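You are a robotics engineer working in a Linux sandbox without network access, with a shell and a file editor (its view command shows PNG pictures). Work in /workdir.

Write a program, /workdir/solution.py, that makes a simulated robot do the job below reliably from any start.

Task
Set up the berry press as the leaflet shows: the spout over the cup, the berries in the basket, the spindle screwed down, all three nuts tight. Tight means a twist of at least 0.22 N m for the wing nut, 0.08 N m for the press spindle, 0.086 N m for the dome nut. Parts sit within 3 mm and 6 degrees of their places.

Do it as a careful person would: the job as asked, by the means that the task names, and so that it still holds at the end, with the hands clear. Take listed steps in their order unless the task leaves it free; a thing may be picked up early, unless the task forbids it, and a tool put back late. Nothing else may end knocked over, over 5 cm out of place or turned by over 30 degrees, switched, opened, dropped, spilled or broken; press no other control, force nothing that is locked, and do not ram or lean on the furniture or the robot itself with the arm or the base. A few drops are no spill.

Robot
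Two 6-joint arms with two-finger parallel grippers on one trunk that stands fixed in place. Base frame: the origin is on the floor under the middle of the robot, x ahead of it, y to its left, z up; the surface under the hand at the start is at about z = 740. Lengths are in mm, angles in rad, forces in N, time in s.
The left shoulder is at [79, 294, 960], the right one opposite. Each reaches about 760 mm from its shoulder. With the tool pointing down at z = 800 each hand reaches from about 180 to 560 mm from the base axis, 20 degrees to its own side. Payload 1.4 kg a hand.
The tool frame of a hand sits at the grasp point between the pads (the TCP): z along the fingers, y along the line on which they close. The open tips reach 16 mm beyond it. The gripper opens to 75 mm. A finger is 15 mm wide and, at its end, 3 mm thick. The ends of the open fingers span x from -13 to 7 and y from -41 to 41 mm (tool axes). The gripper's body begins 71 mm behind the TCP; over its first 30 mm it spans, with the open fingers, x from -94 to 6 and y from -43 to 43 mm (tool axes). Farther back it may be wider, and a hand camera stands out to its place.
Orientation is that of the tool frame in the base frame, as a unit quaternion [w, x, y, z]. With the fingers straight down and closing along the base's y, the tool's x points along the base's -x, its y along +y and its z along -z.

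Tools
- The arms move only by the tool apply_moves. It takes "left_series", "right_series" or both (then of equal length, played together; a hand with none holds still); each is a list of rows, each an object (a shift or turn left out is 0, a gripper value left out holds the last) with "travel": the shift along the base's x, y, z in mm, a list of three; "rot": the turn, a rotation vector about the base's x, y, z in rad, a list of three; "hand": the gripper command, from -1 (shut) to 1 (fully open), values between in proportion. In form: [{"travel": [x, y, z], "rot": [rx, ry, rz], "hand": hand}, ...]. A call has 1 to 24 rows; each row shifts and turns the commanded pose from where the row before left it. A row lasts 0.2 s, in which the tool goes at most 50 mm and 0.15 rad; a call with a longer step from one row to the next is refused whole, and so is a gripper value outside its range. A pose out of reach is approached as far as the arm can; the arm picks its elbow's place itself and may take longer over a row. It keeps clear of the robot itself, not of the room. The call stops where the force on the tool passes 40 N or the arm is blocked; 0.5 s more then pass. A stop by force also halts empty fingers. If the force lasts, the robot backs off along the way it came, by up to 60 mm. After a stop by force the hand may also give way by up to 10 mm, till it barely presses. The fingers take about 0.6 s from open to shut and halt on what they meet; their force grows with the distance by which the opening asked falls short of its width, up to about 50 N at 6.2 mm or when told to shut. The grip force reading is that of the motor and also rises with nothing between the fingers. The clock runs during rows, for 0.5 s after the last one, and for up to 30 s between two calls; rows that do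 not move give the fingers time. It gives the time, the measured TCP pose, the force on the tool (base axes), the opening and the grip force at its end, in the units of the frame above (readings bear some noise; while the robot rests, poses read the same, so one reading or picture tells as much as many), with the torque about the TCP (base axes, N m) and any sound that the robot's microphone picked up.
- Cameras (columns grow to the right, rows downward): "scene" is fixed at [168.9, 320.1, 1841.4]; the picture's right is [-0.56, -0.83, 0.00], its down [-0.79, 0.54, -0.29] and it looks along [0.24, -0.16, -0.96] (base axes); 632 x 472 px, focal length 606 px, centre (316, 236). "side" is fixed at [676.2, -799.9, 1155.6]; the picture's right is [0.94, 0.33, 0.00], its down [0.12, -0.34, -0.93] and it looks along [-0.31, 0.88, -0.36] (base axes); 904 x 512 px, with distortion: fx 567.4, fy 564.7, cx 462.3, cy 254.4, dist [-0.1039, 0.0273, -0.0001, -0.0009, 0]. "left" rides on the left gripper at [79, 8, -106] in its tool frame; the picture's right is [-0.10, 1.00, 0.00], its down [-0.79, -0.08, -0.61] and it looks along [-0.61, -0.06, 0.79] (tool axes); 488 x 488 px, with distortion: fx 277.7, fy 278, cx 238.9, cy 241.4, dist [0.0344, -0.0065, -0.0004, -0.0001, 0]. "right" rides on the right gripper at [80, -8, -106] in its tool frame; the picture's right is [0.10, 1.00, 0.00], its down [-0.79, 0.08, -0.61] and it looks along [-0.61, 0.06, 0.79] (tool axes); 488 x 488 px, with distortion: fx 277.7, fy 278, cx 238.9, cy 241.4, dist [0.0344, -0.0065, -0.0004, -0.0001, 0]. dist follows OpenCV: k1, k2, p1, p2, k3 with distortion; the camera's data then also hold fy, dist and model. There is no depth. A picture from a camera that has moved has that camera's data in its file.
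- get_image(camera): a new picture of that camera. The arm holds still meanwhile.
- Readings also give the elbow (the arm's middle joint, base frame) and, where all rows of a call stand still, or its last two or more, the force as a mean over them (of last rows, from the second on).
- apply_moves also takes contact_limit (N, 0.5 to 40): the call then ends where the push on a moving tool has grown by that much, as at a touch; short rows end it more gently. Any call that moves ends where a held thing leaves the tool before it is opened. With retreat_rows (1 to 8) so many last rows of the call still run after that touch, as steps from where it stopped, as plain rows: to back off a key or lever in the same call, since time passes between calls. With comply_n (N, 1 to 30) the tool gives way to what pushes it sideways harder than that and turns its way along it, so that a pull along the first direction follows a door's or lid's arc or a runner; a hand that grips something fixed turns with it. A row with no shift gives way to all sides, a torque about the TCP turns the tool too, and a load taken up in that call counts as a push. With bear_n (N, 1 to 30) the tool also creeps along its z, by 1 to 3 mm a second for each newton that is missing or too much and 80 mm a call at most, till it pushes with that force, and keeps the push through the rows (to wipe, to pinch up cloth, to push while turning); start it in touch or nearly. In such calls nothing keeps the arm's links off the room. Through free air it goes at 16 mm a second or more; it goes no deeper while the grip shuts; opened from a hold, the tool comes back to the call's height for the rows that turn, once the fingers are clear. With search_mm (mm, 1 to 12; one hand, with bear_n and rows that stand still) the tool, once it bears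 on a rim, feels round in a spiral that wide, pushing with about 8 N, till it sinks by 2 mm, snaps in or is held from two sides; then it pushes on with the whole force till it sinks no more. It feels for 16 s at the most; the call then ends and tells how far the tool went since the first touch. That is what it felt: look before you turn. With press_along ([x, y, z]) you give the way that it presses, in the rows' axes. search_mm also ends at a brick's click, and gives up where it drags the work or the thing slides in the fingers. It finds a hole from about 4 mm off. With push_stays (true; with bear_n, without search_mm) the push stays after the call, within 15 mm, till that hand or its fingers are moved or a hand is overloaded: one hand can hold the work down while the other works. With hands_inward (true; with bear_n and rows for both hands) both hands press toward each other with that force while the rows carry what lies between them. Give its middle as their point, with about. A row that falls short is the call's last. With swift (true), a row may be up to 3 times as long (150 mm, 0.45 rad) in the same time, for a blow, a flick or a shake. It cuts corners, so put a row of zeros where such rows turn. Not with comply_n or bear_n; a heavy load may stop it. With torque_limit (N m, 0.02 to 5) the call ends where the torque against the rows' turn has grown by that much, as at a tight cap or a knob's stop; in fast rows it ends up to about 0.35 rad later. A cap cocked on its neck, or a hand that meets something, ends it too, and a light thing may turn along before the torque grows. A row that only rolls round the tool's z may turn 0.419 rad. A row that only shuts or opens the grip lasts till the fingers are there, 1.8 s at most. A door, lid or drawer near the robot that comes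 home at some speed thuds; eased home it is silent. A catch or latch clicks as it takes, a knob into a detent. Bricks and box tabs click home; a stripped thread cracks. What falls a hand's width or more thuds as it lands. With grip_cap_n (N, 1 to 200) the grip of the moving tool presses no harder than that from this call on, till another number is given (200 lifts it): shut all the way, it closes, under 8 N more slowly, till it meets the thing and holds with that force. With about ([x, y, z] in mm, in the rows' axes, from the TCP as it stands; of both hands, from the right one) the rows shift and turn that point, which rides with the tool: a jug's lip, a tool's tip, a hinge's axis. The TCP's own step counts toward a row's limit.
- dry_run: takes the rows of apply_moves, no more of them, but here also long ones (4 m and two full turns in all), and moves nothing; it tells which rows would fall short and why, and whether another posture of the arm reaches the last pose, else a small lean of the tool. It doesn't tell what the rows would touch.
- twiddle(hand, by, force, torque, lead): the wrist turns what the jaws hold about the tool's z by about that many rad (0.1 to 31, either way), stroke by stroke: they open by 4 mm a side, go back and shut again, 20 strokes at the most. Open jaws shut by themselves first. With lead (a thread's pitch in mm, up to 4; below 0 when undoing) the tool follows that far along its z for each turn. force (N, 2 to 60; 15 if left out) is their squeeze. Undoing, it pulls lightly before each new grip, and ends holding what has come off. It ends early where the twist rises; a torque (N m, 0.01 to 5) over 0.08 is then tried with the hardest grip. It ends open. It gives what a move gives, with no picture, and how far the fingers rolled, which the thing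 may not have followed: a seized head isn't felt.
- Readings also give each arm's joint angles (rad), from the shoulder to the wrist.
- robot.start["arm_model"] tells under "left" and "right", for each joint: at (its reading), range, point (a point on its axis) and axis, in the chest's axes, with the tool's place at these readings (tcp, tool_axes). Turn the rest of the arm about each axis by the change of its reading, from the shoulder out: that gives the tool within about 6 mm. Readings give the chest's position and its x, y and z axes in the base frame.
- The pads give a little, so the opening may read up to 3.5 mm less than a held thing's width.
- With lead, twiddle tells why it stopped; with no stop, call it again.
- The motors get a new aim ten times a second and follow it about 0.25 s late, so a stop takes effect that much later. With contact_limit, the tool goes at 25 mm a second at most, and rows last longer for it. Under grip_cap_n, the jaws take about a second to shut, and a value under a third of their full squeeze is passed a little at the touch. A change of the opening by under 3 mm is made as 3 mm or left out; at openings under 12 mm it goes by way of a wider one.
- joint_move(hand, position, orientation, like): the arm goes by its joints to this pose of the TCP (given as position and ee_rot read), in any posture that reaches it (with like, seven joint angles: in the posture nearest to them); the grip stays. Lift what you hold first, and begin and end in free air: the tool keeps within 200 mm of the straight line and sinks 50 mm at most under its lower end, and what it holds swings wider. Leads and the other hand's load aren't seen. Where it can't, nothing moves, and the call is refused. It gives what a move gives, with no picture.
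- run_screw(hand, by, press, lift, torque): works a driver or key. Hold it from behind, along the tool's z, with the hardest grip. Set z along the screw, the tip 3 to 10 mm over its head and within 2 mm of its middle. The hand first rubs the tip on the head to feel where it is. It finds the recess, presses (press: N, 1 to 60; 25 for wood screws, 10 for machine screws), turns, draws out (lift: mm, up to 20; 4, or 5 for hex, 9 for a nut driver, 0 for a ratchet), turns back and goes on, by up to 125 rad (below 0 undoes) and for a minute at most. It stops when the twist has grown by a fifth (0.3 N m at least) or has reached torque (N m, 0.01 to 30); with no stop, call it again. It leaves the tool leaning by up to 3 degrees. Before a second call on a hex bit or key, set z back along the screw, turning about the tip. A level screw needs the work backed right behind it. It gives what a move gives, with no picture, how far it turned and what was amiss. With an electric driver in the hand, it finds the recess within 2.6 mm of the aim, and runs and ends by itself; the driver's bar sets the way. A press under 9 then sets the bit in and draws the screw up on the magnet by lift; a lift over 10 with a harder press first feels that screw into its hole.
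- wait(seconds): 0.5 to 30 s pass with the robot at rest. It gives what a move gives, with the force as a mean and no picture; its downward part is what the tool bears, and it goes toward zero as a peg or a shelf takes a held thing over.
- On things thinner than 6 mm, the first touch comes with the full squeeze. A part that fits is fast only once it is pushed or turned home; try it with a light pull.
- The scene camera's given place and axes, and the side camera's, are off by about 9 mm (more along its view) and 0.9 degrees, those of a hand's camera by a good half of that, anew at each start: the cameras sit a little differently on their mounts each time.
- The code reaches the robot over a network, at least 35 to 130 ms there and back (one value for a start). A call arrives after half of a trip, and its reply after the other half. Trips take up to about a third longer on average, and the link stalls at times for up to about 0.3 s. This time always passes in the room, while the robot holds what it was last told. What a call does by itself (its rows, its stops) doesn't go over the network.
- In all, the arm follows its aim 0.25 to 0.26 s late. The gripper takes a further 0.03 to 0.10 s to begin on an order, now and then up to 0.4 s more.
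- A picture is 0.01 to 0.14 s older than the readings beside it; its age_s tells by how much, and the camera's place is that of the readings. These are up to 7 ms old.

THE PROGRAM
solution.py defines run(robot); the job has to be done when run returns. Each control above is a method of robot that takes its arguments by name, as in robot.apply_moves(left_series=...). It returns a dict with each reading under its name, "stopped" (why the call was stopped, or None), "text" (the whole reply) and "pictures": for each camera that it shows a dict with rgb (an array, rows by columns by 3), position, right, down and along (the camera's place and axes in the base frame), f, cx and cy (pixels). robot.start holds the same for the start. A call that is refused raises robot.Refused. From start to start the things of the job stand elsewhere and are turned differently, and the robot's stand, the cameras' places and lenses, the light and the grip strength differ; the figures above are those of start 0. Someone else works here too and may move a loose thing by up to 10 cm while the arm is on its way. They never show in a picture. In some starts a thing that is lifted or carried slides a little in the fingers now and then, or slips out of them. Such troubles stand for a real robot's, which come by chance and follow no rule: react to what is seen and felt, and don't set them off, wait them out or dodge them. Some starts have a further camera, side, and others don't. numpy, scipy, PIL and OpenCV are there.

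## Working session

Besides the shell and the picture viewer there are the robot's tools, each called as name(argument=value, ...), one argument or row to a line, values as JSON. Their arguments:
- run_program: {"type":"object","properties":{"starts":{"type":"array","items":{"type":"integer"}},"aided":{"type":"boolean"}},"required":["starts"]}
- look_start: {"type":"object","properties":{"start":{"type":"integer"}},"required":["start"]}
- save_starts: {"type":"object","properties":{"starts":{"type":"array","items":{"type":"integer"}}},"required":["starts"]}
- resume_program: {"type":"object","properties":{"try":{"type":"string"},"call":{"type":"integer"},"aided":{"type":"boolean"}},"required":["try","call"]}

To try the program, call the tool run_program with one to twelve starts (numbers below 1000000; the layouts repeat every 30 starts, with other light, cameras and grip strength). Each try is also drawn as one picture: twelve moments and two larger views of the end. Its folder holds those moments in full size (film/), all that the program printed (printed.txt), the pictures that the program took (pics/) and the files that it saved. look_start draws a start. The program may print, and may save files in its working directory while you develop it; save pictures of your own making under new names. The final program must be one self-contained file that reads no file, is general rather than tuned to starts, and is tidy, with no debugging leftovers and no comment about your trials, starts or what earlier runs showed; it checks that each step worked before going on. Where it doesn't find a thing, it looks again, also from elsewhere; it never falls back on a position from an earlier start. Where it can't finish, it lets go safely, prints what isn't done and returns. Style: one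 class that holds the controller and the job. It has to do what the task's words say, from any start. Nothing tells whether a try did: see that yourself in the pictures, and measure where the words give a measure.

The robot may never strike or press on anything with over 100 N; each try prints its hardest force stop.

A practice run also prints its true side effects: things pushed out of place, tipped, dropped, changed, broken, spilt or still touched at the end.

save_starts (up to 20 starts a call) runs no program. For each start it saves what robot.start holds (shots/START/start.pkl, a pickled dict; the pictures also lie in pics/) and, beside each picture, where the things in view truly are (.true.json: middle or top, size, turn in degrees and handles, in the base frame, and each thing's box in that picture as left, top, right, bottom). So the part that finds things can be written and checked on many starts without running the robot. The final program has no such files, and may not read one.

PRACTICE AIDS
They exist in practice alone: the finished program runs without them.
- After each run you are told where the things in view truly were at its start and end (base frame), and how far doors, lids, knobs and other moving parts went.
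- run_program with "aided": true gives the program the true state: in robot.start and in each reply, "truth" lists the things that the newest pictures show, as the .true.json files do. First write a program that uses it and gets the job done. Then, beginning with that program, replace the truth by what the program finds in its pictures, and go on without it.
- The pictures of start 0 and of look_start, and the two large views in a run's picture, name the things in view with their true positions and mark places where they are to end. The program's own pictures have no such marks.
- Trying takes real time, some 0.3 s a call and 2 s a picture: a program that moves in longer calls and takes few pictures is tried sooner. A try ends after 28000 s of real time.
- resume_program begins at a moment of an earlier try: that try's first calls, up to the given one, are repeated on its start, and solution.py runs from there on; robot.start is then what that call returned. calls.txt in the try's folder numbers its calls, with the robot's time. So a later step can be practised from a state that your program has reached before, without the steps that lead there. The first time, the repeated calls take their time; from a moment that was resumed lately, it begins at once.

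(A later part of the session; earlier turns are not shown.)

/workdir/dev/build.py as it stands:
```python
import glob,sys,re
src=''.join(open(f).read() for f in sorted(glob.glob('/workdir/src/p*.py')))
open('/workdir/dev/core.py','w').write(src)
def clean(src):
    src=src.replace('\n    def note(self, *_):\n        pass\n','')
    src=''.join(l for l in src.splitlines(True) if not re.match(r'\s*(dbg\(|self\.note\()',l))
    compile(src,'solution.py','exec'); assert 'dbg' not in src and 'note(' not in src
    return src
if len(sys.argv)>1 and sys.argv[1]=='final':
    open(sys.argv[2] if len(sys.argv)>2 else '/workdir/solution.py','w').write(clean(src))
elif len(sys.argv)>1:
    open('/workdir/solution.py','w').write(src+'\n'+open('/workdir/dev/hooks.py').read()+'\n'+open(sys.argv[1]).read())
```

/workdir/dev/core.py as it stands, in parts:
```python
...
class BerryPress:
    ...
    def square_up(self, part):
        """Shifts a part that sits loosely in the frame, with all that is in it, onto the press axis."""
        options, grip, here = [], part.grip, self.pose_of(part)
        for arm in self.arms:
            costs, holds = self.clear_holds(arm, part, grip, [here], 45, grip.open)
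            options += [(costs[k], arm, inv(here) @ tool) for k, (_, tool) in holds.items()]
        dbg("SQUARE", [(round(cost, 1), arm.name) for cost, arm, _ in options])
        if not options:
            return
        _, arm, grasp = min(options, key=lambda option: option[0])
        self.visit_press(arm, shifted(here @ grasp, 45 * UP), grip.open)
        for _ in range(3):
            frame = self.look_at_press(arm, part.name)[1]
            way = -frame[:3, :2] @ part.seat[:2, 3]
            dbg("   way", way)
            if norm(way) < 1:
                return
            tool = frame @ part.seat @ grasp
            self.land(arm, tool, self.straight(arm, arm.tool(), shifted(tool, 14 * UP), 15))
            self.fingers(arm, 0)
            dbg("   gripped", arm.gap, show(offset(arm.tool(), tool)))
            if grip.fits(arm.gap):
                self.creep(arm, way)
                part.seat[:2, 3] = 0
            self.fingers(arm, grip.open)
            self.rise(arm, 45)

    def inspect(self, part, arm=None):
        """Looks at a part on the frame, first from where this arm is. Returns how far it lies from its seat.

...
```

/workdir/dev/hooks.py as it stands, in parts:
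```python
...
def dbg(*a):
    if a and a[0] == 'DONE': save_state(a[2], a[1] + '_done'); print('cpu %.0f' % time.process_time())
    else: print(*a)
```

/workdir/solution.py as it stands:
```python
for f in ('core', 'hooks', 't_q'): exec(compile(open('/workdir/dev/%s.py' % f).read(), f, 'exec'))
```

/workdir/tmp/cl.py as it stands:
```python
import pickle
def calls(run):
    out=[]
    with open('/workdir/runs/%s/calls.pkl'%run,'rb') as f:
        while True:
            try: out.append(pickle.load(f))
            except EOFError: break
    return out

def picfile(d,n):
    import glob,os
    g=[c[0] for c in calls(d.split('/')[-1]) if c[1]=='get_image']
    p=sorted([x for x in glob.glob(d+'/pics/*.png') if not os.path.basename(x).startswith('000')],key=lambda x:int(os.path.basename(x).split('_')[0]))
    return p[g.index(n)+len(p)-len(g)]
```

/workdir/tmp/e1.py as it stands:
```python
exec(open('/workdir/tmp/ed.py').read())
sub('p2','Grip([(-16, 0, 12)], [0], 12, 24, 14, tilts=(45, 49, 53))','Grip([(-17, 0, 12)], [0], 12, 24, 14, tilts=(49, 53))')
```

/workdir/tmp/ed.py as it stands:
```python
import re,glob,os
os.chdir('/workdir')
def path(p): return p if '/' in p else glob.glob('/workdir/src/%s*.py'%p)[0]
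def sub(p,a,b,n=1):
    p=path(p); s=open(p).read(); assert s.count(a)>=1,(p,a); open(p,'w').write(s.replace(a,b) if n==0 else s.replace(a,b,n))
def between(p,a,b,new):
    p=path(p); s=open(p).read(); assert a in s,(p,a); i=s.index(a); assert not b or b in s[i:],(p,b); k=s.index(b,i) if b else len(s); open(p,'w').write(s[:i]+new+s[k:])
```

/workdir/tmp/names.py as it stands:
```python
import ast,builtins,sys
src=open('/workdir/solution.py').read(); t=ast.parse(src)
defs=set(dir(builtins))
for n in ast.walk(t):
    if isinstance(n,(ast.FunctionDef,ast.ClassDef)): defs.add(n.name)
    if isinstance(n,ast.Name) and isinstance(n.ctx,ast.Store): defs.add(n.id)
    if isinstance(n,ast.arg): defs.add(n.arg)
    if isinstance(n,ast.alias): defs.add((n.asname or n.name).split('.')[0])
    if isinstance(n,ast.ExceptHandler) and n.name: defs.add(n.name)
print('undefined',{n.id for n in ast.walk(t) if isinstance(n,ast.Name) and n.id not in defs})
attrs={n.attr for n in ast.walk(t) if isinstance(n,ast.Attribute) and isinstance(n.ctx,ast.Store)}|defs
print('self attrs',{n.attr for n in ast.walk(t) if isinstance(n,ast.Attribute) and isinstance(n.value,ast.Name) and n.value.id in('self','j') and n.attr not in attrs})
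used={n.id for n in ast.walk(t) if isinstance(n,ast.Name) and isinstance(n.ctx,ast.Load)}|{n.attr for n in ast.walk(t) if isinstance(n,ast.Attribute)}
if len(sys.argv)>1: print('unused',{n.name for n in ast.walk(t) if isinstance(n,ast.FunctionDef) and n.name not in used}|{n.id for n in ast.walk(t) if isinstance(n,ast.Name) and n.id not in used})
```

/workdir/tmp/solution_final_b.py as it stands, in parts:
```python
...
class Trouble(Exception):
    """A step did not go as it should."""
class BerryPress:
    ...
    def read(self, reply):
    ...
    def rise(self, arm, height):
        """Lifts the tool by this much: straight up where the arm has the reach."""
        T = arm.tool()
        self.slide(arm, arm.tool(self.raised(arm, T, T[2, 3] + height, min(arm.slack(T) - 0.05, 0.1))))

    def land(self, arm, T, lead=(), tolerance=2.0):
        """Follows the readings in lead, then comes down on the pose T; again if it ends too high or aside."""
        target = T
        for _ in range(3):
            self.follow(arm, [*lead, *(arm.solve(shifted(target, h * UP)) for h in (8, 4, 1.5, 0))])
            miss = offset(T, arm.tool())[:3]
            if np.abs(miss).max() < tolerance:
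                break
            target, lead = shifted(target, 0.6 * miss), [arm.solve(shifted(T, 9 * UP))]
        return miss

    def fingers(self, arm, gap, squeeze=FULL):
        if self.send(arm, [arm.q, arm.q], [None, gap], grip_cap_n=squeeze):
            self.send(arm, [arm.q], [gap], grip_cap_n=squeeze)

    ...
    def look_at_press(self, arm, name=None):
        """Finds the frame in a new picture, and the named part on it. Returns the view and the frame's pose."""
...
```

```bash
cd /workdir && python3 - <<'E'
exec(open('tmp/ed.py').read())
sub('p7', '''        for _ in range(3):
            frame = self.look_at_press(arm, part.name)[1]
            way = -frame[:3, :2] @ part.seat[:2, 3]
            dbg("   way", way)
            if norm(way) < 1:
                return
''', '''        for tolerance in (1.2, 1.3, 1.6, 2.2):
            frame = self.look_at_press(arm, part.name)[1]
            way = -frame[:3, :2] @ part.seat[:2, 3]
            dbg("   way", way)
            if norm(way) < tolerance:
                return
''')
sub('p7', '''            self.fingers(arm, grip.open)
            self.rise(arm, 45)

    def inspect''', '''            self.fingers(arm, grip.open)
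            self.rise(arm, 45)
        raise Trouble("the %s keeps sitting off the press axis" % part.name)

    def inspect''')
E
python3 dev/build.py final && python3 tmp/names.py unused; python3 -m py_compile solution.py && diff tmp/solution_final_b.py solution.py; grep -n "dbg\|open(\|pickle\|truth" solution.py; cp solution.py tmp/solution_final_c.py; cp -r src tmp/src_ctx20a
```

```text
undefined set()
self attrs set()
unused {'__init__', '_'}
427,429d426
< # The parts that sit loosely one in another round the press axis.
< STACK = ("pan", "disc", "basket", "plate")
< 
1000a998
>         self.squared = False
1805,1811c1803,1836
<     def centre(self, arm):
<         """Shifts the seated load within its play toward its place in the frame, lest the plays of the parts add up."""
<         part, frame = arm.load, arm.bias @ self.pose_of(self.frame)
<         seen = (self.pose_of(part)[:2, 3] + (frame @ self.seat_for(part))[:2, 3]) / 2
<         way = apply(frame, part.step.place)[:2] - seen
<         if norm(way) > 0.7:
<             self.slide(arm, shifted(arm.tool(), (*2.3 * unit(way), 0)), 1)
---
>     def creep(self, arm, way):
>         """Pushes sideways ever harder till the hand has gone this short way with what it grips, and relaxes."""
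>         goal, force = shifted(arm.tool(), way), np.zeros(3)
>         for _ in range(14):
>             miss = offset(goal, arm.tool())[:3] * (1, 1, 0)
>             if miss @ unit(way) < 0.4 or self.lean_on(arm, arm.solve(goal), force):
>                 break
>             force += 0.4 * unit(miss)
>         self.lean_on(arm, arm.q, 0)
> 
>     def square_up(self, part):
>         """Shifts a part that sits loosely in the frame, with all that is in it, onto the press axis."""
>         options, grip, here = [], part.grip, self.pose_of(part)
>         for arm in self.arms:
>             costs, holds = self.clear_holds(arm, part, grip, [here], 45, grip.open)
>             options += [(costs[k], arm, inv(here) @ tool) for k, (_, tool) in holds.items()]
>         if not options:
>             return
>         _, arm, grasp = min(options, key=lambda option: option[0])
>         self.visit_press(arm, shifted(here @ grasp, 45 * UP), grip.open)
>         for tolerance in (1.2, 1.3, 1.6, 2.2):
>             frame = self.look_at_press(arm, part.name)[1]
>             way = -frame[:3, :2] @ part.seat[:2, 3]
>             if norm(way) < tolerance:
>                 return
>             tool = frame @ part.seat @ grasp
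>             self.land(arm, tool, self.straight(arm, arm.tool(), shifted(tool, 14 * UP), 15))
>             self.fingers(arm, 0)
>             if grip.fits(arm.gap):
>                 self.creep(arm, way)
>                 part.seat[:2, 3] = 0
>             self.fingers(arm, grip.open)
>             self.rise(arm, 45)
>         raise Trouble("the %s keeps sitting off the press axis" % part.name)
2084a2110
>         self.squared = False
2303c2329,2332
<         """Moves the frame if a part's step needs it. The yoke covers the posts, so its step is the last chance."""
---
>         """Moves the frame if a part's step needs it. The yoke covers the posts, so its step is the last chance.
> 
>         The plays of the parts under the basket add up, and a pull shakes it to their end, so it is then squared up.
>         """
2309a2339,2341
>         if last and not self.squared:
>             self.squared = True
>             self.square_up(self.parts["basket"])
2318,2319d2349
<         if part.kind in STACK:
<             self.centre(arm)
```

run_program(
  starts=[215,216,217,218,219,220,221,222,223,224,225,226],
  aided=false,
)

```text
start 215: the program ran to its end; ended at 1347 s after 668 calls; force stops 0; side effects: none; picture: runs/080_start215/film.png
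truly, at the start (base frame, mm): berry press frame middle [396.0, 73.0, 830.0], turned 22.0 degrees; enamel juice cup middle [252.0, 350.0, 757.0], turned -45.0 degrees; spouted juice pan middle [386.0, 298.0, 750.0], turned -99.0 degrees; grooved drain disc middle [209.0, 75.0, 745.0], turned -50.0 degrees; perforated press basket middle [449.0, 420.0, 774.0], turned 164.0 degrees; muslin berry parcel middle [398.0, 511.0, 761.0], turned -61.0 degrees; pressing plate middle [218.0, -265.0, 756.0], turned -132.0 degrees; press yoke middle [642.0, -202.0, 750.0], turned 20.0 degrees; cross handle middle [284.0, -158.0, 745.0], turned 113.0 degrees; wing nut middle [616.0, -68.0, 750.0], turned 72.0 degrees; wing nut middle [301.0, -400.0, 750.0], turned 69.0 degrees; press spindle middle [208.0, -16.0, 751.0], turned 133.0 degrees; dome nut middle [381.0, -276.0, 750.0], turned 105.0 degrees; spindle holder middle [395.0, -110.0, 753.0], turned -90.0 degrees
truly, at the end (base frame, mm): berry press frame middle [372.0, 108.0, 830.0], turned 9.0 degrees; enamel juice cup middle [383.0, 49.0, 769.0], turned 156.0 degrees; spouted juice pan middle [370.0, 125.0, 802.0], turned 9.0 degrees; grooved drain disc middle [367.0, 141.0, 801.0], turned -162.0 degrees; perforated press basket middle [367.0, 141.0, 830.0], turned 141.0 degrees; muslin berry parcel middle [366.0, 142.0, 827.0], turned -129.0 degrees; pressing plate middle [367.0, 141.0, 864.0], turned 146.0 degrees; press yoke middle [367.0, 142.0, 902.0], turned 9.0 degrees; cross handle middle [367.0, 142.0, 943.0], turned -173.0 degrees; wing nut middle [288.0, 129.0, 918.0], turned 49.0 degrees; wing nut middle [446.0, 154.0, 918.0], turned -132.0 degrees; press spindle middle [367.0, 142.0, 918.0], turned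 -171.0 degrees; dome nut middle [367.0, 142.0, 958.0], turned 154.0 degrees
Trouble: the yoke is not where it was
The press is set up.

start 216: the program ran to its end; ended at 1371 s after 646 calls; force stops 0; side effects: none; picture: runs/080_start216/film.png
truly, at the start (base frame, mm): berry press frame middle [540.0, 31.0, 830.0], turned -15.0 degrees; enamel juice cup middle [501.0, 231.0, 757.0], turned -162.0 degrees; spouted juice pan middle [604.0, 267.0, 750.0], turned 0.0 degrees; grooved drain disc middle [630.0, 474.0, 745.0], turned 134.0 degrees; perforated press basket middle [368.0, 237.0, 774.0], turned 177.0 degrees; muslin berry parcel middle [396.0, 445.0, 761.0], turned -106.0 degrees; pressing plate middle [360.0, 128.0, 756.0], turned -177.0 degrees; press yoke middle [590.0, -251.0, 750.0], turned 90.0 degrees; cross handle middle [507.0, -270.0, 745.0], turned -170.0 degrees; wing nut middle [473.0, -461.0, 750.0], turned 138.0 degrees; wing nut middle [400.0, -216.0, 750.0], turned -62.0 degrees; press spindle middle [346.0, 5.0, 751.0], turned 176.0 degrees; dome nut middle [337.0, -101.0, 750.0], turned 64.0 degrees; spindle holder middle [495.0, -160.0, 753.0], turned -90.0 degrees
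truly, at the end (base frame, mm): berry press frame middle [393.0, 176.0, 830.0], turned -22.0 degrees; enamel juice cup middle [372.0, 121.0, 769.0], turned -86.0 degrees; spouted juice pan middle [400.0, 193.0, 802.0], turned -22.0 degrees; grooved drain disc middle [406.0, 207.0, 801.0], turned 26.0 degrees; perforated press basket middle [406.0, 208.0, 830.0], turned 126.0 degrees; muslin berry parcel middle [406.0, 210.0, 827.0], turned -174.0 degrees; pressing plate middle [406.0, 208.0, 864.0], turned 176.0 degrees; press yoke middle [406.0, 207.0, 902.0], turned 158.0 degrees; cross handle middle [406.0, 206.0, 943.0], turned -113.0 degrees; wing nut middle [480.0, 178.0, 918.0], turned -134.0 degrees; wing nut middle [331.0, 238.0, 918.0], turned 3.0 degrees; press spindle middle [406.0, 207.0, 918.0], turned -98.0 degrees; dome nut middle [406.0, 207.0, 958.0], turned 46.0 degrees
The press is set up.

start 217: the program ran to its end; ended at 1368 s after 649 calls; force stops 0; side effects: none; picture: runs/080_start217/film.png
truly, at the start (base frame, mm): berry press frame middle [472.0, 69.0, 830.0], turned 31.0 degrees; enamel juice cup middle [309.0, 309.0, 757.0], turned 147.0 degrees; spouted juice pan middle [433.0, 310.0, 750.0], turned 11.0 degrees; grooved drain disc middle [367.0, 475.0, 745.0], turned 99.0 degrees; perforated press basket middle [507.0, 547.0, 774.0], turned -111.0 degrees; muslin berry parcel middle [451.0, 437.0, 761.0], turned -104.0 degrees; pressing plate middle [346.0, -134.0, 756.0], turned -158.0 degrees; press yoke middle [665.0, -239.0, 750.0], turned 175.0 degrees; cross handle middle [435.0, -439.0, 745.0], turned 77.0 degrees; wing nut middle [296.0, 103.0, 750.0], turned 156.0 degrees; wing nut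 middle [336.0, -295.0, 750.0], turned 86.0 degrees; press spindle middle [715.0, -57.0, 751.0], turned 52.0 degrees; dome nut middle [238.0, -348.0, 750.0], turned -20.0 degrees; spindle holder middle [445.0, -110.0, 753.0], turned -90.0 degrees
truly, at the end (base frame, mm): berry press frame middle [439.0, 99.0, 830.0], turned 57.0 degrees; enamel juice cup middle [488.0, 66.0, 769.0], turned 88.0 degrees; spouted juice pan middle [425.0, 109.0, 802.0], turned 58.0 degrees; grooved drain disc middle [412.0, 118.0, 801.0], turned 40.0 degrees; perforated press basket middle [412.0, 118.0, 830.0], turned -83.0 degrees; muslin berry parcel middle [412.0, 119.0, 827.0], turned -121.0 degrees; pressing plate middle [411.0, 118.0, 864.0], turned -101.0 degrees; press yoke middle [411.0, 118.0, 902.0], turned -123.0 degrees; cross handle middle [410.0, 118.0, 943.0], turned 145.0 degrees; wing nut middle [455.0, 184.0, 918.0], turned 154.0 degrees; wing nut middle [367.0, 51.0, 918.0], turned 37.0 degrees; press spindle middle [411.0, 118.0, 918.0], turned -124.0 degrees; dome nut middle [411.0, 118.0, 958.0], turned 68.0 degrees
Trouble: the basket is not where it was
The press is set up.

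start 218: the program ran to its end; ended at 1352 s after 635 calls; force stops 0; side effects: none; picture: runs/080_start218/film.png
truly, at the start (base frame, mm): berry press frame middle [475.0, 14.0, 830.0], turned 23.0 degrees; enamel juice cup middle [382.0, 490.0, 757.0], turned 131.0 degrees; spouted juice pan middle [545.0, 244.0, 750.0], turned 7.0 degrees; grooved drain disc middle [421.0, 352.0, 745.0], turned -113.0 degrees; perforated press basket middle [664.0, 281.0, 774.0], turned 107.0 degrees; muslin berry parcel middle [544.0, 444.0, 761.0], turned -114.0 degrees; pressing plate middle [440.0, -248.0, 756.0], turned 106.0 degrees; press yoke middle [760.0, -146.0, 750.0], turned -12.0 degrees; cross handle middle [544.0, -427.0, 745.0], turned -89.0 degrees; wing nut middle [631.0, -299.0, 750.0], turned 3.0 degrees; wing nut middle [476.0, -309.0, 750.0], turned -179.0 degrees; press spindle middle [681.0, 39.0, 751.0], turned -27.0 degrees; dome nut middle [345.0, -275.0, 750.0], turned -15.0 degrees; spindle holder middle [545.0, -160.0, 753.0], turned -90.0 degrees
truly, at the end (base frame, mm): berry press frame middle [444.0, 88.0, 830.0], turned 66.0 degrees; enamel juice cup middle [498.0, 63.0, 769.0], turned 88.0 degrees; spouted juice pan middle [429.0, 97.0, 802.0], turned 68.0 degrees; grooved drain disc middle [414.0, 103.0, 801.0], turned -138.0 degrees; perforated press basket middle [414.0, 103.0, 830.0], turned 81.0 degrees; pressing plate middle [414.0, 103.0, 864.0], turned -172.0 degrees; press yoke middle [414.0, 103.0, 902.0], turned 66.0 degrees; cross handle middle [414.0, 103.0, 943.0], turned 9.0 degrees; wing nut middle [380.0, 30.0, 918.0], turned 44.0 degrees; wing nut middle [446.0, 175.0, 918.0], turned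 -149.0 degrees; press spindle middle [414.0, 103.0, 918.0], turned -177.0 degrees; dome nut middle [414.0, 103.0, 958.0], turned 35.0 degrees
The press is set up.

start 219: the program ran to its end; ended at 1375 s after 695 calls; force stops 0; side effects: none; picture: runs/080_start219/film.png
truly, at the start (base frame, mm): berry press frame middle [485.0, 87.0, 830.0], turned 174.0 degrees; enamel juice cup middle [349.0, 381.0, 757.0], turned -53.0 degrees; spouted juice pan middle [499.0, 321.0, 750.0], turned 27.0 degrees; grooved drain disc middle [315.0, 181.0, 745.0], turned -18.0 degrees; perforated press basket middle [347.0, 484.0, 774.0], turned -12.0 degrees; muslin berry parcel middle [505.0, 504.0, 761.0], turned -88.0 degrees; pressing plate middle [717.0, -59.0, 756.0], turned -99.0 degrees; press yoke middle [588.0, -315.0, 750.0], turned 59.0 degrees; cross handle middle [460.0, -289.0, 745.0], turned -5.0 degrees; wing nut middle [350.0, -60.0, 750.0], turned -79.0 degrees; wing nut middle [354.0, -251.0, 750.0], turned 165.0 degrees; press spindle middle [400.0, -99.0, 751.0], turned 159.0 degrees; dome nut middle [350.0, -169.0, 750.0], turned -107.0 degrees; spindle holder middle [495.0, -110.0, 753.0], turned -90.0 degrees
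truly, at the end (base frame, mm): berry press frame middle [387.0, 170.0, 830.0], turned 133.0 degrees; enamel juice cup middle [431.0, 209.0, 769.0], turned 170.0 degrees; spouted juice pan middle [374.0, 156.0, 802.0], turned 132.0 degrees; grooved drain disc middle [362.0, 145.0, 801.0], turned -110.0 degrees; perforated press basket middle [362.0, 145.0, 830.0], turned -107.0 degrees; muslin berry parcel middle [364.0, 146.0, 827.0], turned 162.0 degrees; pressing plate middle [362.0, 145.0, 864.0], turned -103.0 degrees; press yoke middle [363.0, 146.0, 902.0], turned -46.0 degrees; cross handle middle [363.0, 146.0, 943.0], turned 44.0 degrees; wing nut middle [417.0, 88.0, 918.0], turned -36.0 degrees; wing nut middle [308.0, 205.0, 918.0], turned -127.0 degrees; press spindle middle [363.0, 146.0, 918.0], turned -91.0 degrees; dome nut middle [363.0, 146.0, 958.0], turned -150.0 degrees
Trouble: the pan is not where it was
Trouble: the pan does not sit right
The press is set up.

start 220: the program ran to its end; ended at 1637 s after 833 calls; force stops 0; side effects: none; picture: runs/080_start220/film.png
truly, at the start (base frame, mm): berry press frame middle [644.0, -134.0, 830.0], turned 24.0 degrees; enamel juice cup middle [254.0, 367.0, 757.0], turned -26.0 degrees; spouted juice pan middle [422.0, 198.0, 750.0], turned -72.0 degrees; grooved drain disc middle [275.0, 199.0, 745.0], turned 22.0 degrees; perforated press basket middle [477.0, 416.0, 774.0], turned 72.0 degrees; muslin berry parcel middle [396.0, 388.0, 761.0], turned -103.0 degrees; pressing plate middle [329.0, 46.0, 756.0], turned -161.0 degrees; press yoke middle [442.0, -395.0, 750.0], turned -173.0 degrees; cross handle middle [449.0, -242.0, 745.0], turned 173.0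 degrees; wing nut middle [315.0, -255.0, 750.0], turned -130.0 degrees; wing nut middle [271.0, -318.0, 750.0], turned 97.0 degrees; press spindle middle [423.0, -16.0, 751.0], turned 66.0 degrees; dome nut middle [273.0, -129.0, 750.0], turned 167.0 degrees; spindle holder middle [445.0, -110.0, 753.0], turned -90.0 degrees
truly, at the end (base frame, mm): berry press frame middle [437.0, -350.0, 830.0], turned 61.0 degrees; enamel juice cup middle [489.0, -380.0, 769.0], turned 76.0 degrees; spouted juice pan middle [420.0, -342.0, 802.0], turned 63.0 degrees; grooved drain disc middle [406.0, -334.0, 801.0], turned -80.0 degrees; perforated press basket middle [407.0, -334.0, 830.0], turned -47.0 degrees; muslin berry parcel middle [404.0, -334.0, 827.0], turned 111.0 degrees; pressing plate middle [406.0, -334.0, 864.0], turned 143.0 degrees; press yoke middle [407.0, -333.0, 902.0], turned -119.0 degrees; cross handle middle [406.0, -334.0, 943.0], turned 150.0 degrees; wing nut middle [368.0, -404.0, 918.0], turned 161.0 degrees; wing nut middle [445.0, -264.0, 918.0], turned 175.0 degrees; press spindle middle [407.0, -333.0, 918.0], turned -82.0 degrees; dome nut middle [407.0, -333.0, 958.0], turned 50.0 degrees
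Trouble: the handle is not where it was
Trouble: the cup does not go in
Trouble: the left arm was stopped: stopped in row 4 (left hand): the held thing left the tool; the commanded pose is now the measured one
The press is set up.

start 221: the program ran to its end; ended at 1467 s after 730 calls; force stops 0; side effects: none; picture: runs/080_start221/film.png
truly, at the start (base frame, mm): berry press frame middle [502.0, -55.0, 830.0], turned -91.0 degrees; enamel juice cup middle [341.0, 161.0, 757.0], turned -144.0 degrees; spouted juice pan middle [511.0, 223.0, 750.0], turned 153.0 degrees; grooved drain disc middle [332.0, 30.0, 745.0], turned -132.0 degrees; perforated press basket middle [560.0, 380.0, 774.0], turned -38.0 degrees; muslin berry parcel middle [413.0, 378.0, 761.0], turned -64.0 degrees; pressing plate middle [652.0, -345.0, 756.0], turned 131.0 degrees; press yoke middle [708.0, -124.0, 750.0], turned -38.0 degrees; cross handle middle [400.0, -273.0, 745.0], turned -3.0 degrees; wing nut middle [302.0, -157.0, 750.0], turned -87.0 degrees; wing nut middle [359.0, -459.0, 750.0], turned -145.0 degrees; press spindle middle [344.0, -75.0, 751.0], turned 143.0 degrees; dome nut middle [472.0, -383.0, 750.0], turned 87.0 degrees; spindle holder middle [495.0, -210.0, 753.0], turned -90.0 degrees
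truly, at the end (base frame, mm): berry press frame middle [375.0, 165.0, 830.0], turned -42.0 degrees; enamel juice cup middle [337.0, 120.0, 769.0], turned -63.0 degrees; spouted juice pan middle [388.0, 177.0, 802.0], turned -43.0 degrees; perforated press basket middle [398.0, 189.0, 830.0], turned -16.0 degrees; muslin berry parcel middle [399.0, 190.0, 827.0], turned 0.0 degrees; pressing plate middle [398.0, 188.0, 864.0], turned -152.0 degrees; press yoke middle [398.0, 189.0, 902.0], turned -42.0 degrees; cross handle middle [399.0, 189.0, 943.0], turned 47.0 degrees; wing nut middle [457.0, 136.0, 918.0], turned -34.0 degrees; wing nut middle [339.0, 244.0, 918.0], turned -122.0 degrees; press spindle middle [398.0, 189.0, 918.0], turned -177.0 degrees; dome nut middle [398.0, 189.0, 958.0], turned 64.0 degrees
Trouble: the pan does not sit right
The press is set up.

start 222: the program ran to its end; ended at 1538 s after 761 calls; force stops 0; side effects: none; picture: runs/080_start222/film.png
truly, at the start (base frame, mm): berry press frame middle [560.0, 46.0, 830.0], turned -95.0 degrees; enamel juice cup middle [496.0, 508.0, 757.0], turned -28.0 degrees; spouted juice pan middle [567.0, 281.0, 750.0], turned -119.0 degrees; grooved drain disc middle [337.0, 87.0, 745.0], turned 105.0 degrees; perforated press basket middle [592.0, 511.0, 774.0], turned 135.0 degrees; muslin berry parcel middle [419.0, 379.0, 761.0], turned -92.0 degrees; pressing plate middle [504.0, -310.0, 756.0], turned 87.0 degrees; press yoke middle [706.0, -267.0, 750.0], turned 137.0 degrees; cross handle middle [411.0, -157.0, 745.0], turned 59.0 degrees; wing nut middle [373.0, -13.0, 750.0], turned -25.0 degrees; wing nut middle [572.0, -321.0, 750.0], turned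 -13.0 degrees; press spindle middle [407.0, 139.0, 751.0], turned -160.0 degrees; dome nut middle [339.0, -350.0, 750.0], turned -113.0 degrees; spindle holder middle [545.0, -110.0, 753.0], turned -90.0 degrees
truly, at the end (base frame, mm): berry press frame middle [383.0, 331.0, 830.0], turned -56.0 degrees; enamel juice cup middle [335.0, 297.0, 769.0], turned -3.0 degrees; spouted juice pan middle [398.0, 340.0, 802.0], turned -52.0 degrees; grooved drain disc middle [410.0, 350.0, 801.0], turned 153.0 degrees; perforated press basket middle [410.0, 351.0, 830.0], turned 153.0 degrees; muslin berry parcel middle [407.0, 351.0, 827.0], turned -92.0 degrees; pressing plate middle [409.0, 350.0, 864.0], turned 158.0 degrees; press yoke middle [410.0, 350.0, 902.0], turned 124.0 degrees; cross handle middle [410.0, 350.0, 943.0], turned 123.0 degrees; wing nut middle [456.0, 284.0, 918.0], turned -4.0 degrees; wing nut middle [366.0, 416.0, 918.0], turned 13.0 degrees; press spindle middle [410.0, 350.0, 918.0], turned -176.0 degrees; dome nut middle [410.0, 350.0, 958.0], turned -70.0 degrees
The press is set up.

start 223: the program ran to its end; ended at 1427 s after 693 calls; force stops 0; side effects: none; picture: runs/080_start223/film.png
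truly, at the start (base frame, mm): berry press frame middle [542.0, 44.0, 830.0], turned 90.0 degrees; enamel juice cup middle [352.0, -85.0, 757.0], turned 10.0 degrees; spouted juice pan middle [453.0, 240.0, 750.0], turned -103.0 degrees; grooved drain disc middle [341.0, 122.0, 745.0], turned 131.0 degrees; perforated press basket middle [581.0, 295.0, 774.0], turned -169.0 degrees; muslin berry parcel middle [420.0, 447.0, 761.0], turned -70.0 degrees; pressing plate middle [417.0, -369.0, 756.0], turned -139.0 degrees; press yoke middle [641.0, -321.0, 750.0], turned 2.0 degrees; cross handle middle [689.0, -181.0, 745.0], turned -164.0 degrees; wing nut middle [508.0, -243.0, 750.0], turned -92.0 degrees; wing nut middle [405.0, 6.0, 750.0], turned 122.0 degrees; press spindle middle [346.0, -277.0, 751.0], turned -178.0 degrees; dome nut middle [302.0, -199.0, 750.0], turned 121.0 degrees; spindle holder middle [495.0, -160.0, 753.0], turned -90.0 degrees
truly, at the end (base frame, mm): berry press frame middle [468.0, 252.0, 830.0], turned 89.0 degrees; enamel juice cup middle [526.0, 251.0, 769.0], turned 70.0 degrees; spouted juice pan middle [449.0, 252.0, 802.0], turned 93.0 degrees; grooved drain disc middle [433.0, 251.0, 801.0], turned 133.0 degrees; perforated press basket middle [433.0, 252.0, 830.0], turned -172.0 degrees; muslin berry parcel middle [430.0, 254.0, 827.0], turned -87.0 degrees; pressing plate middle [433.0, 251.0, 864.0], turned -126.0 degrees; press yoke middle [435.0, 253.0, 902.0], turned 90.0 degrees; cross handle middle [435.0, 253.0, 943.0], turned -91.0 degrees; wing nut middle [433.0, 173.0, 918.0], turned -144.0 degrees; wing nut middle [435.0, 332.0, 918.0], turned 173.0 degrees; press spindle middle [435.0, 253.0, 918.0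], turned -91.0 degrees; dome nut middle [435.0, 253.0, 958.0], turned 119.0 degrees
Trouble: the pan is not where it was
The press is set up.

start 224: the program ran to its end; ended at 1819 s after 744 calls; force stops 0; side effects: none; picture: runs/080_start224/film.png
truly, at the start (base frame, mm): berry press frame middle [529.0, 124.0, 830.0], turned -94.0 degrees; enamel juice cup middle [504.0, 563.0, 757.0], turned -126.0 degrees; spouted juice pan middle [582.0, 352.0, 750.0], turned -153.0 degrees; grooved drain disc middle [386.0, 389.0, 745.0], turned 142.0 degrees; perforated press basket middle [661.0, 483.0, 774.0], turned -92.0 degrees; muslin berry parcel middle [397.0, 488.0, 761.0], turned -122.0 degrees; pressing plate middle [373.0, 128.0, 756.0], turned -123.0 degrees; press yoke middle [693.0, -44.0, 750.0], turned 12.0 degrees; cross handle middle [701.0, -198.0, 745.0], turned -38.0 degrees; wing nut middle [430.0, -284.0, 750.0], turned -47.0 degrees; wing nut middle [359.0, -145.0, 750.0], turned 98.0 degrees; press spindle middle [594.0, -212.0, 751.0], turned -105.0 degrees; dome nut middle [463.0, -144.0, 750.0], turned 161.0 degrees; spindle holder middle [545.0, -60.0, 753.0], turned -90.0 degrees
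truly, at the end (base frame, mm): berry press frame middle [380.0, 341.0, 830.0], turned -43.0 degrees; enamel juice cup middle [340.0, 298.0, 769.0], turned -109.0 degrees; spouted juice pan middle [393.0, 353.0, 802.0], turned -43.0 degrees; grooved drain disc middle [404.0, 365.0, 801.0], turned 158.0 degrees; perforated press basket middle [403.0, 365.0, 830.0], turned -62.0 degrees; muslin berry parcel middle [402.0, 362.0, 827.0], turned -122.0 degrees; pressing plate middle [404.0, 365.0, 864.0], turned -62.0 degrees; press yoke middle [403.0, 365.0, 902.0], turned -43.0 degrees; cross handle middle [701.0, -198.0, 745.0], turned -38.0 degrees; wing nut middle [444.0, 315.0, 921.0], turned -8.0 degrees; wing nut middle [345.0, 421.0, 918.0], turned -170.0 degrees; press spindle middle [594.0, -212.0, 751.0], turned -105.0 degrees; dome nut middle [463.0, -144.0, 750.0], turned 161.0 degrees
Trouble: the fingers missed the wing 2
Trouble: the fingers missed the wing 2
Trouble: the fingers missed the wing 2
Trouble: the fingers missed the wing 2
Trouble: the wing 2 is not seen in its place
Trouble: the wing 2 is not found standing
Trouble: the wing 2 is not found standing
Trouble: the wing 2 is not found standing
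Trouble: the wing 2 is not found standing
Not done: wing 2, spindle, handle, dome (8 tries failed).

start 225: the program ran to its end; ended at 1242 s after 627 calls; force stops 0; side effects: none; picture: runs/080_start225/film.png
truly, at the start (base frame, mm): berry press frame middle [390.0, 112.0, 830.0], turned -179.0 degrees; enamel juice cup middle [331.0, 476.0, 757.0], turned 46.0 degrees; spouted juice pan middle [580.0, 214.0, 750.0], turned 88.0 degrees; grooved drain disc middle [601.0, 387.0, 745.0], turned 30.0 degrees; perforated press basket middle [382.0, 383.0, 774.0], turned -15.0 degrees; muslin berry parcel middle [577.0, 528.0, 761.0], turned -77.0 degrees; pressing plate middle [489.0, -327.0, 756.0], turned 177.0 degrees; press yoke middle [712.0, -33.0, 750.0], turned -107.0 degrees; cross handle middle [554.0, -182.0, 745.0], turned 172.0 degrees; wing nut middle [558.0, 67.0, 750.0], turned 84.0 degrees; wing nut middle [351.0, -114.0, 750.0], turned -124.0 degrees; press spindle middle [348.0, -235.0, 751.0], turned 126.0 degrees; dome nut middle [635.0, -108.0, 750.0], turned -90.0 degrees; spindle holder middle [495.0, -60.0, 753.0], turned -90.0 degrees
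truly, at the end (base frame, mm): berry press frame middle [380.0, 163.0, 830.0], turned -149.0 degrees; enamel juice cup middle [348.0, 213.0, 769.0], turned -26.0 degrees; spouted juice pan middle [389.0, 146.0, 802.0], turned -149.0 degrees; grooved drain disc middle [397.0, 132.0, 801.0], turned 15.0 degrees; perforated press basket middle [397.0, 131.0, 830.0], turned -17.0 degrees; muslin berry parcel middle [395.0, 132.0, 827.0], turned -108.0 degrees; pressing plate middle [396.0, 131.0, 864.0], turned -110.0 degrees; press yoke middle [397.0, 133.0, 902.0], turned -149.0 degrees; cross handle middle [397.0, 133.0, 943.0], turned -150.0 degrees; wing nut middle [328.0, 92.0, 918.0], turned 129.0 degrees; wing nut middle [466.0, 174.0, 918.0], turned -19.0 degrees; press spindle middle [397.0, 133.0, 918.0], turned -104.0 degrees; dome nut middle [397.0, 133.0, 958.0], turned -123.0 degrees
The press is set up.

start 226: the program ran to its end; ended at 1273 s after 642 calls; force stops 0; side effects: none; picture: runs/080_start226/film.png
truly, at the start (base frame, mm): berry press frame middle [477.0, 45.0, 830.0], turned 173.0 degrees; enamel juice cup middle [352.0, 197.0, 757.0], turned 100.0 degrees; spouted juice pan middle [487.0, 260.0, 750.0], turned -92.0 degrees; grooved drain disc middle [329.0, 370.0, 745.0], turned 76.0 degrees; perforated press basket middle [581.0, 389.0, 774.0], turned -8.0 degrees; muslin berry parcel middle [460.0, 413.0, 761.0], turned -98.0 degrees; pressing plate middle [449.0, -467.0, 756.0], turned -83.0 degrees; press yoke middle [636.0, -319.0, 750.0], turned -52.0 degrees; cross handle middle [485.0, -256.0, 745.0], turned -84.0 degrees; wing nut middle [595.0, -144.0, 750.0], turned 74.0 degrees; wing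 nut middle [301.0, -84.0, 750.0], turned -57.0 degrees; press spindle middle [330.0, -318.0, 751.0], turned -152.0 degrees; dome nut middle [441.0, -334.0, 750.0], turned -178.0 degrees; spindle holder middle [495.0, -160.0, 753.0], turned -90.0 degrees
truly, at the end (base frame, mm): berry press frame middle [384.0, 144.0, 830.0], turned 124.0 degrees; enamel juice cup middle [433.0, 177.0, 769.0], turned -31.0 degrees; spouted juice pan middle [369.0, 133.0, 802.0], turned 124.0 degrees; grooved drain disc middle [355.0, 124.0, 801.0], turned -70.0 degrees; perforated press basket middle [355.0, 125.0, 830.0], turned -96.0 degrees; muslin berry parcel middle [354.0, 125.0, 827.0], turned 160.0 degrees; pressing plate middle [354.0, 125.0, 864.0], turned -66.0 degrees; press yoke middle [356.0, 126.0, 902.0], turned 124.0 degrees; cross handle middle [355.0, 126.0, 943.0], turned 30.0 degrees; wing nut middle [401.0, 59.0, 918.0], turned 44.0 degrees; wing nut middle [310.0, 191.0, 918.0], turned -31.0 degrees; press spindle middle [356.0, 126.0, 918.0], turned -130.0 degrees; dome nut middle [356.0, 126.0, 958.0], turned -141.0 degrees
The press is set up.
```

```bash
cd /workdir; cmp solution.py tmp/solution_final_c.py && echo is_final_c; cat runs/080_start224/printed.txt; ls runs/080_start224; wc -l runs/080_start224/calls.txt
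```

```text
is_final_c
Trouble: the fingers missed the wing 2
Trouble: the fingers missed the wing 2
Trouble: the fingers missed the wing 2
Trouble: the fingers missed the wing 2
Trouble: the wing 2 is not seen in its place
Trouble: the wing 2 is not found standing
Trouble: the wing 2 is not found standing
Trouble: the wing 2 is not found standing
Trouble: the wing 2 is not found standing
Not done: wing 2, spindle, handle, dome (8 tries failed).
calls.txt
film
film.png
pics
printed.txt
solution.py
744 runs/080_start224/calls.txt
```

View /workdir/runs/080_start224/film.png

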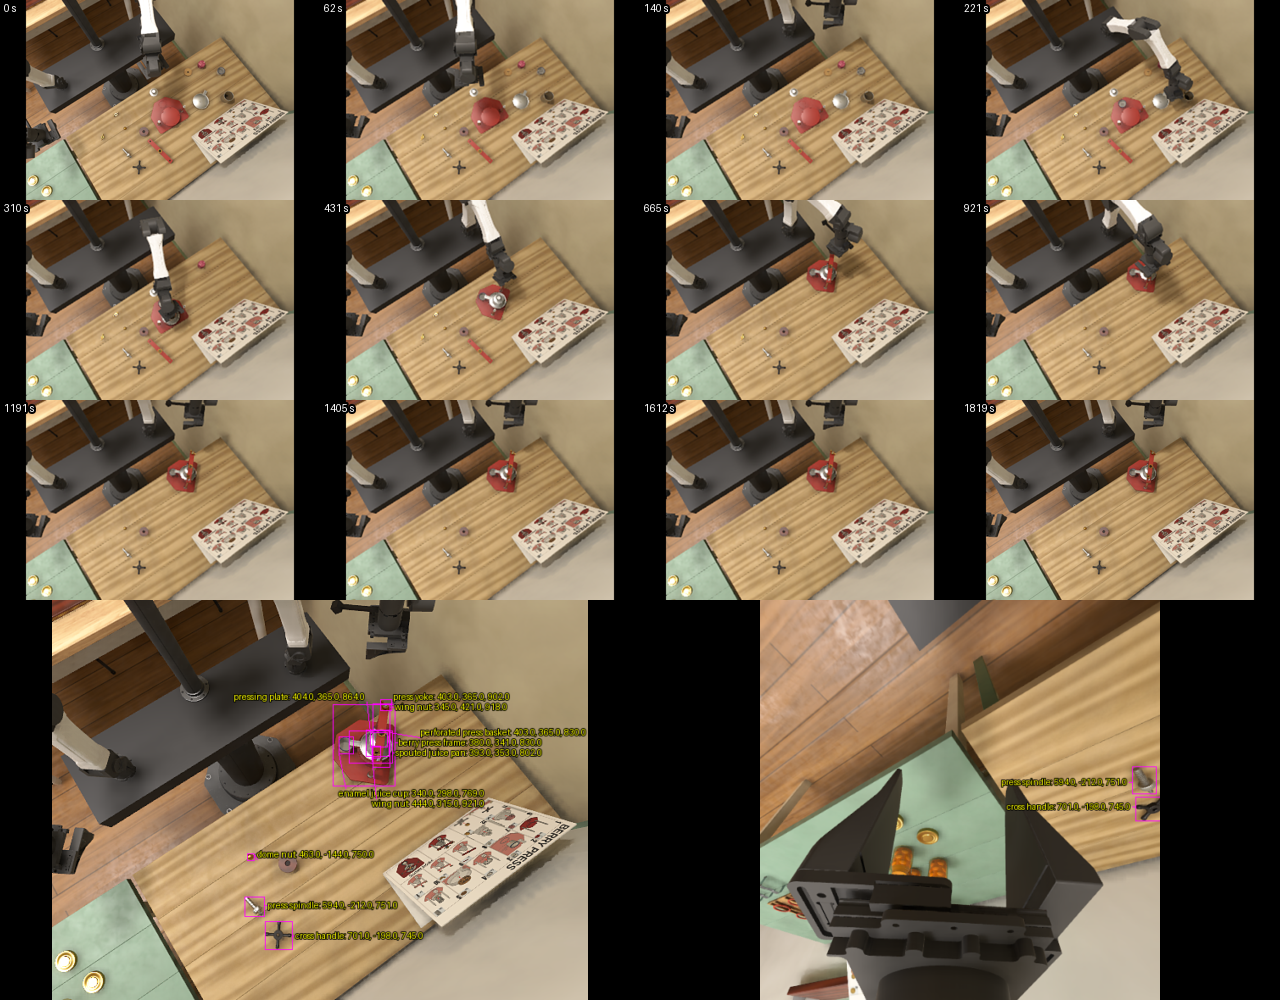

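```bash
cd /workdir && cat dev/pics.py; cat dev/calls.py; awk 'NR>=395' runs/080_start224/calls.txt | cut -c1-130 | awk 'NR<=190' | cut -c1-110
```

```text
# pics.py RUN:call ... [sc=] [cols=] [crop=] -> tmp/a.jpg ; ov overlay if 'o' prefix
import sys,cv2,numpy as np,glob
exec(open('/workdir/tmp/cl.py').read())
import os; os.system("rm -f /workdir/tmp/a.jpg")
a=sys.argv[1:]; o=dict(x.split('=') for x in a if '=' in x); a=[x for x in a if '=' not in x]
cols=int(o.get('cols',3)); size=int(o.get('size',488)); ims=[]
for t in a:
    run,n=t.split(':'); d=glob.glob('/workdir/runs/%s*'%run)[0]
    im=cv2.imread(d+'/ov/%04d.jpg'%int(n[1:])) if n[0]=='o' else cv2.imread(picfile(d,int(n)))
    if 'crop' in o:
        y0,y1,x0,x1=eval(o['crop']); h,w=im.shape[:2]; im=im[int(y0*h):int(y1*h),int(x0*w):int(x1*w)]
    k=size/max(im.shape[:2]); im=cv2.resize(im,None,fx=k,fy=k,interpolation=cv2.INTER_AREA if k<1 else cv2.INTER_CUBIC)
    c=np.zeros((size,size,3),np.uint8); c[:im.shape[0],:im.shape[1]]=im[:size,:size]
    cv2.putText(c,t,(5,20),0,0.6,(255,255,255),2); ims.append(c)
while len(ims)%cols: ims.append(np.zeros_like(ims[0]))
cv2.imwrite('/workdir/tmp/a.jpg',np.vstack([np.hstack(ims[i:i+cols]) for i in range(0,len(ims),cols)]),[1,88])
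# calls.py RUN a b : readings of calls a..b
import sys,pickle,glob,numpy as np
np.set_printoptions(precision=2,suppress=True,linewidth=220)
f=open(glob.glob('/workdir/runs/%s*/calls.pkl'%sys.argv[1])[0],'rb'); a,b=int(sys.argv[2]),int(sys.argv[3]); arm='left'
while True:
    try: n,k,kw,r=pickle.load(f)
    except EOFError: break
    if k!='get_image': arm=kw.get('hand') or ('left' if 'left_series' in kw else 'right')
    if a<=n<=b:
        if k=='get_image': print(n,'image',kw['camera']); continue
        rows=kw.get(arm+'_series',[])
        print(n,k[:5],arm,len(rows),{x:y for x,y in kw.items() if 'series' not in x and k=='apply_moves'},np.array(r[arm+'_position']).round(0),'q',np.array(r[arm+'_joint angles'])[[0,1,3,4,5,6]],'F',np.array(r[arm+'_contact_force']).round(0),'gap',r[arm+'_finger_gap'],(r.get('stopped') or '')[:60])
        if len(sys.argv)>4: print(r['text'][:int(sys.argv[4])])
395 822.7 s apply_moves
396 822.8 s get_image
397 826.0 s apply_moves
398 829.8 s apply_moves
399 829.9 s get_image
400 833.8 s apply_moves
401 835.0 s apply_moves
402 836.4 s apply_moves
403 842.1 s apply_moves
404 842.2 s get_image
405 844.2 s apply_moves
406 845.5 s apply_moves
407 847.3 s apply_moves
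408 852.3 s apply_moves
409 853.1 s joint_move
410 858.7 s apply_moves
411 860.5 s apply_moves
412 860.7 s get_image
413 864.5 s apply_moves
414 865.8 s apply_moves
415 867.2 s apply_moves
416 872.9 s apply_moves
417 875.9 s apply_moves
418 876.8 s joint_move
419 876.9 s get_image
420 877.1 s get_image
421 879.5 s apply_moves
422 883.5 s apply_moves
423 883.6 s get_image
424 885.8 s apply_moves
425 887.0 s apply_moves
426 888.2 s apply_moves
427 889.5 s apply_moves
428 891.1 s apply_moves
429 892.8 s apply_moves
430 893.6 s joint_move
431 893.7 s get_image
432 894.0 s get_image
433 895.5 s apply_moves
434 897.0 s apply_moves
435 898.4 s apply_moves
436 899.8 s apply_moves
437 901.3 s apply_moves
438 903.0 s apply_moves
439 904.4 s apply_moves
440 905.9 s apply_moves
441 907.1 s apply_moves
442 908.5 s apply_moves
443 909.8 s apply_moves
444 911.2 s apply_moves
445 912.0 s joint_move
446 913.3 s apply_moves
447 914.7 s apply_moves
448 915.5 s joint_move
449 916.9 s apply_moves
450 918.3 s apply_moves
451 921.0 s apply_moves
452 921.1 s get_image
453 923.5 s apply_moves
454 923.6 s get_image
455 926.5 s apply_moves
456 926.7 s get_image
457 929.4 s apply_moves
458 930.2 s joint_move
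459 930.4 s get_image
460 933.9 s apply_moves
461 934.0 s get_image
462 934.3 s get_image
463 935.9 s apply_moves
464 937.3 s apply_moves
465 938.9 s apply_moves
466 940.3 s apply_moves
467 941.8 s apply_moves
468 943.0 s apply_moves
469 944.4 s apply_moves
470 945.9 s apply_moves
471 947.1 s apply_moves
472 948.5 s apply_moves
473 950.0 s apply_moves
474 951.2 s apply_moves
475 952.0 s joint_move
476 953.2 s apply_moves
477 954.7 s apply_moves
478 955.5 s joint_move
479 956.7 s apply_moves
480 958.2 s apply_moves
481 960.2 s apply_moves
482 962.8 s apply_moves
483 962.9 s get_image
484 965.2 s apply_moves
485 965.5 s get_image
486 968.5 s apply_moves
487 968.6 s get_image
488 971.3 s apply_moves
489 972.1 s joint_move
490 972.3 s get_image
491 975.8 s apply_moves
492 975.9 s get_image
493 976.2 s get_image
494 977.8 s apply_moves
495 979.2 s apply_moves
496 980.7 s apply_moves
497 982.1 s apply_moves
498 983.5 s apply_moves
499 984.9 s apply_moves
500 986.3 s apply_moves
501 987.7 s apply_moves
502 989.1 s apply_moves
503 990.6 s apply_moves
504 992.0 s apply_moves
505 993.3 s apply_moves
506 994.1 s joint_move
507 995.3 s apply_moves
508 996.8 s apply_moves
509 997.6 s joint_move
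510 998.6 s apply_moves
511 1000.1 s apply_moves
512 1002.7 s apply_moves
513 1002.8 s get_image
514 1005.2 s apply_moves
515 1005.3 s get_image
516 1008.2 s apply_moves
517 1008.4 s get_image
518 1011.1 s apply_moves
519 1012.0 s joint_move
520 1012.1 s get_image
521 1015.6 s apply_moves
522 1015.7 s get_image
523 1016.0 s get_image
524 1017.5 s apply_moves
525 1019.2 s apply_moves
526 1020.4 s apply_moves
527 1021.8 s apply_moves
528 1023.2 s apply_moves
529 1024.7 s apply_moves
530 1026.1 s apply_moves
531 1027.5 s apply_moves
532 1029.0 s apply_moves
533 1030.2 s apply_moves
534 1031.6 s apply_moves
535 1033.1 s apply_moves
536 1034.5 s apply_moves
537 1035.3 s joint_move
538 1036.6 s apply_moves
539 1038.0 s apply_moves
540 1038.8 s joint_move
541 1039.9 s apply_moves
542 1041.3 s apply_moves
543 1043.3 s apply_moves
544 1045.9 s apply_moves
545 1046.0 s get_image
546 1048.4 s apply_moves
547 1048.6 s get_image
548 1051.5 s apply_moves
549 1051.6 s get_image
550 1054.3 s apply_moves
551 1055.2 s joint_move
552 1055.3 s get_image
553 1058.7 s apply_moves
554 1058.9 s get_image
555 1061.6 s apply_moves
556 1061.8 s get_image
557 1072.3 s apply_moves
558 1072.6 s get_image
559 1079.8 s apply_moves
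560 1085.5 s apply_moves
561 1086.6 s apply_moves
562 1086.7 s get_image
563 1096.9 s apply_moves
564 1097.8 s apply_moves
565 1098.6 s joint_move
566 1102.0 s apply_moves
567 1102.2 s get_image
568 1111.7 s apply_moves
569 1112.5 s joint_move
570 1112.6 s get_image
571 1125.4 s apply_moves
572 1125.5 s get_image
573 1138.6 s apply_moves
574 1138.7 s get_image
575 1149.6 s apply_moves
576 1149.7 s get_image
577 1156.7 s apply_moves
578 1156.8 s get_image
579 1166.6 s apply_moves
580 1171.2 s apply_moves
581 1171.4 s get_image
582 1180.1 s apply_moves
583 1180.2 s get_image
584 1191.0 s apply_moves
```

```bash
cd /workdir && python3 dev/pics.py 080_start224:399 080_start224:404 080_start224:412 080_start224:419 080_start224:423 080_start224:431 080_start224:452 080_start224:454 080_start224:456 cols=3 size=440
```

```text
Traceback (most recent call last):
  File "/workdir/dev/pics.py", line 9, in <module>
    im=cv2.imread(d+'/ov/%04d.jpg'%int(n[1:])) if n[0]=='o' else cv2.imread(picfile(d,int(n)))
                                                                            ~~~~~~~^^^^^^^^^^
  File "<string>", line 12, in picfile
  File "<string>", line 4, in calls
FileNotFoundError: [Errno 2] No such file or directory: '/workdir/runs/080_start224/calls.pkl'
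```

View /workdir/tmp/a.jpg

```text
The path /workdir/tmp/a.jpg does not exist. Please provide a valid path.
```

```bash
cd /workdir && python3 - <<'E'
import glob,cv2,numpy as np
d='runs/080_start224'
calls=[l.split() for l in open(d+'/calls.txt')]
img=[int(c[0]) for c in calls if c[-1]=='get_image']
pics=sorted(p for p in glob.glob(d+'/pics/*') if not p.endswith('json'))
print(len(img),len(pics),pics[:6],pics[-2:])
pics=[p for p in pics if not p.split('/')[-1].startswith('000')]
m=dict(zip(img,pics))
import pickle; pickle.dump(m,open('tmp/m224.pkl','wb'))
ims=[]
for n in (399,404,412,419,423,431,452,454,456):
    im=cv2.resize(cv2.imread(m[n]),(440,440),interpolation=cv2.INTER_AREA); cv2.putText(im,str(n),(5,20),0,.6,(255,255,255),2); ims.append(im); print(n,m[n])
cv2.imwrite('tmp/a.jpg',np.vstack([np.hstack(ims[i:i+3]) for i in (0,3,6)]),[1,88])
E
```

```text
166 170 ['runs/080_start224/pics/000_left.png', 'runs/080_start224/pics/000_right.png', 'runs/080_start224/pics/000_scene.png', 'runs/080_start224/pics/000_side.png', 'runs/080_start224/pics/004_scene.png', 'runs/080_start224/pics/007_left.png'] ['runs/080_start224/pics/786_left.png', 'runs/080_start224/pics/789_left.png']
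399 runs/080_start224/pics/440_right.png
404 runs/080_start224/pics/445_right.png
412 runs/080_start224/pics/453_left.png
419 runs/080_start224/pics/461_left.png
423 runs/080_start224/pics/465_left.png
431 runs/080_start224/pics/473_left.png
452 runs/080_start224/pics/495_left.png
454 runs/080_start224/pics/497_left.png
456 runs/080_start224/pics/499_left.png
```

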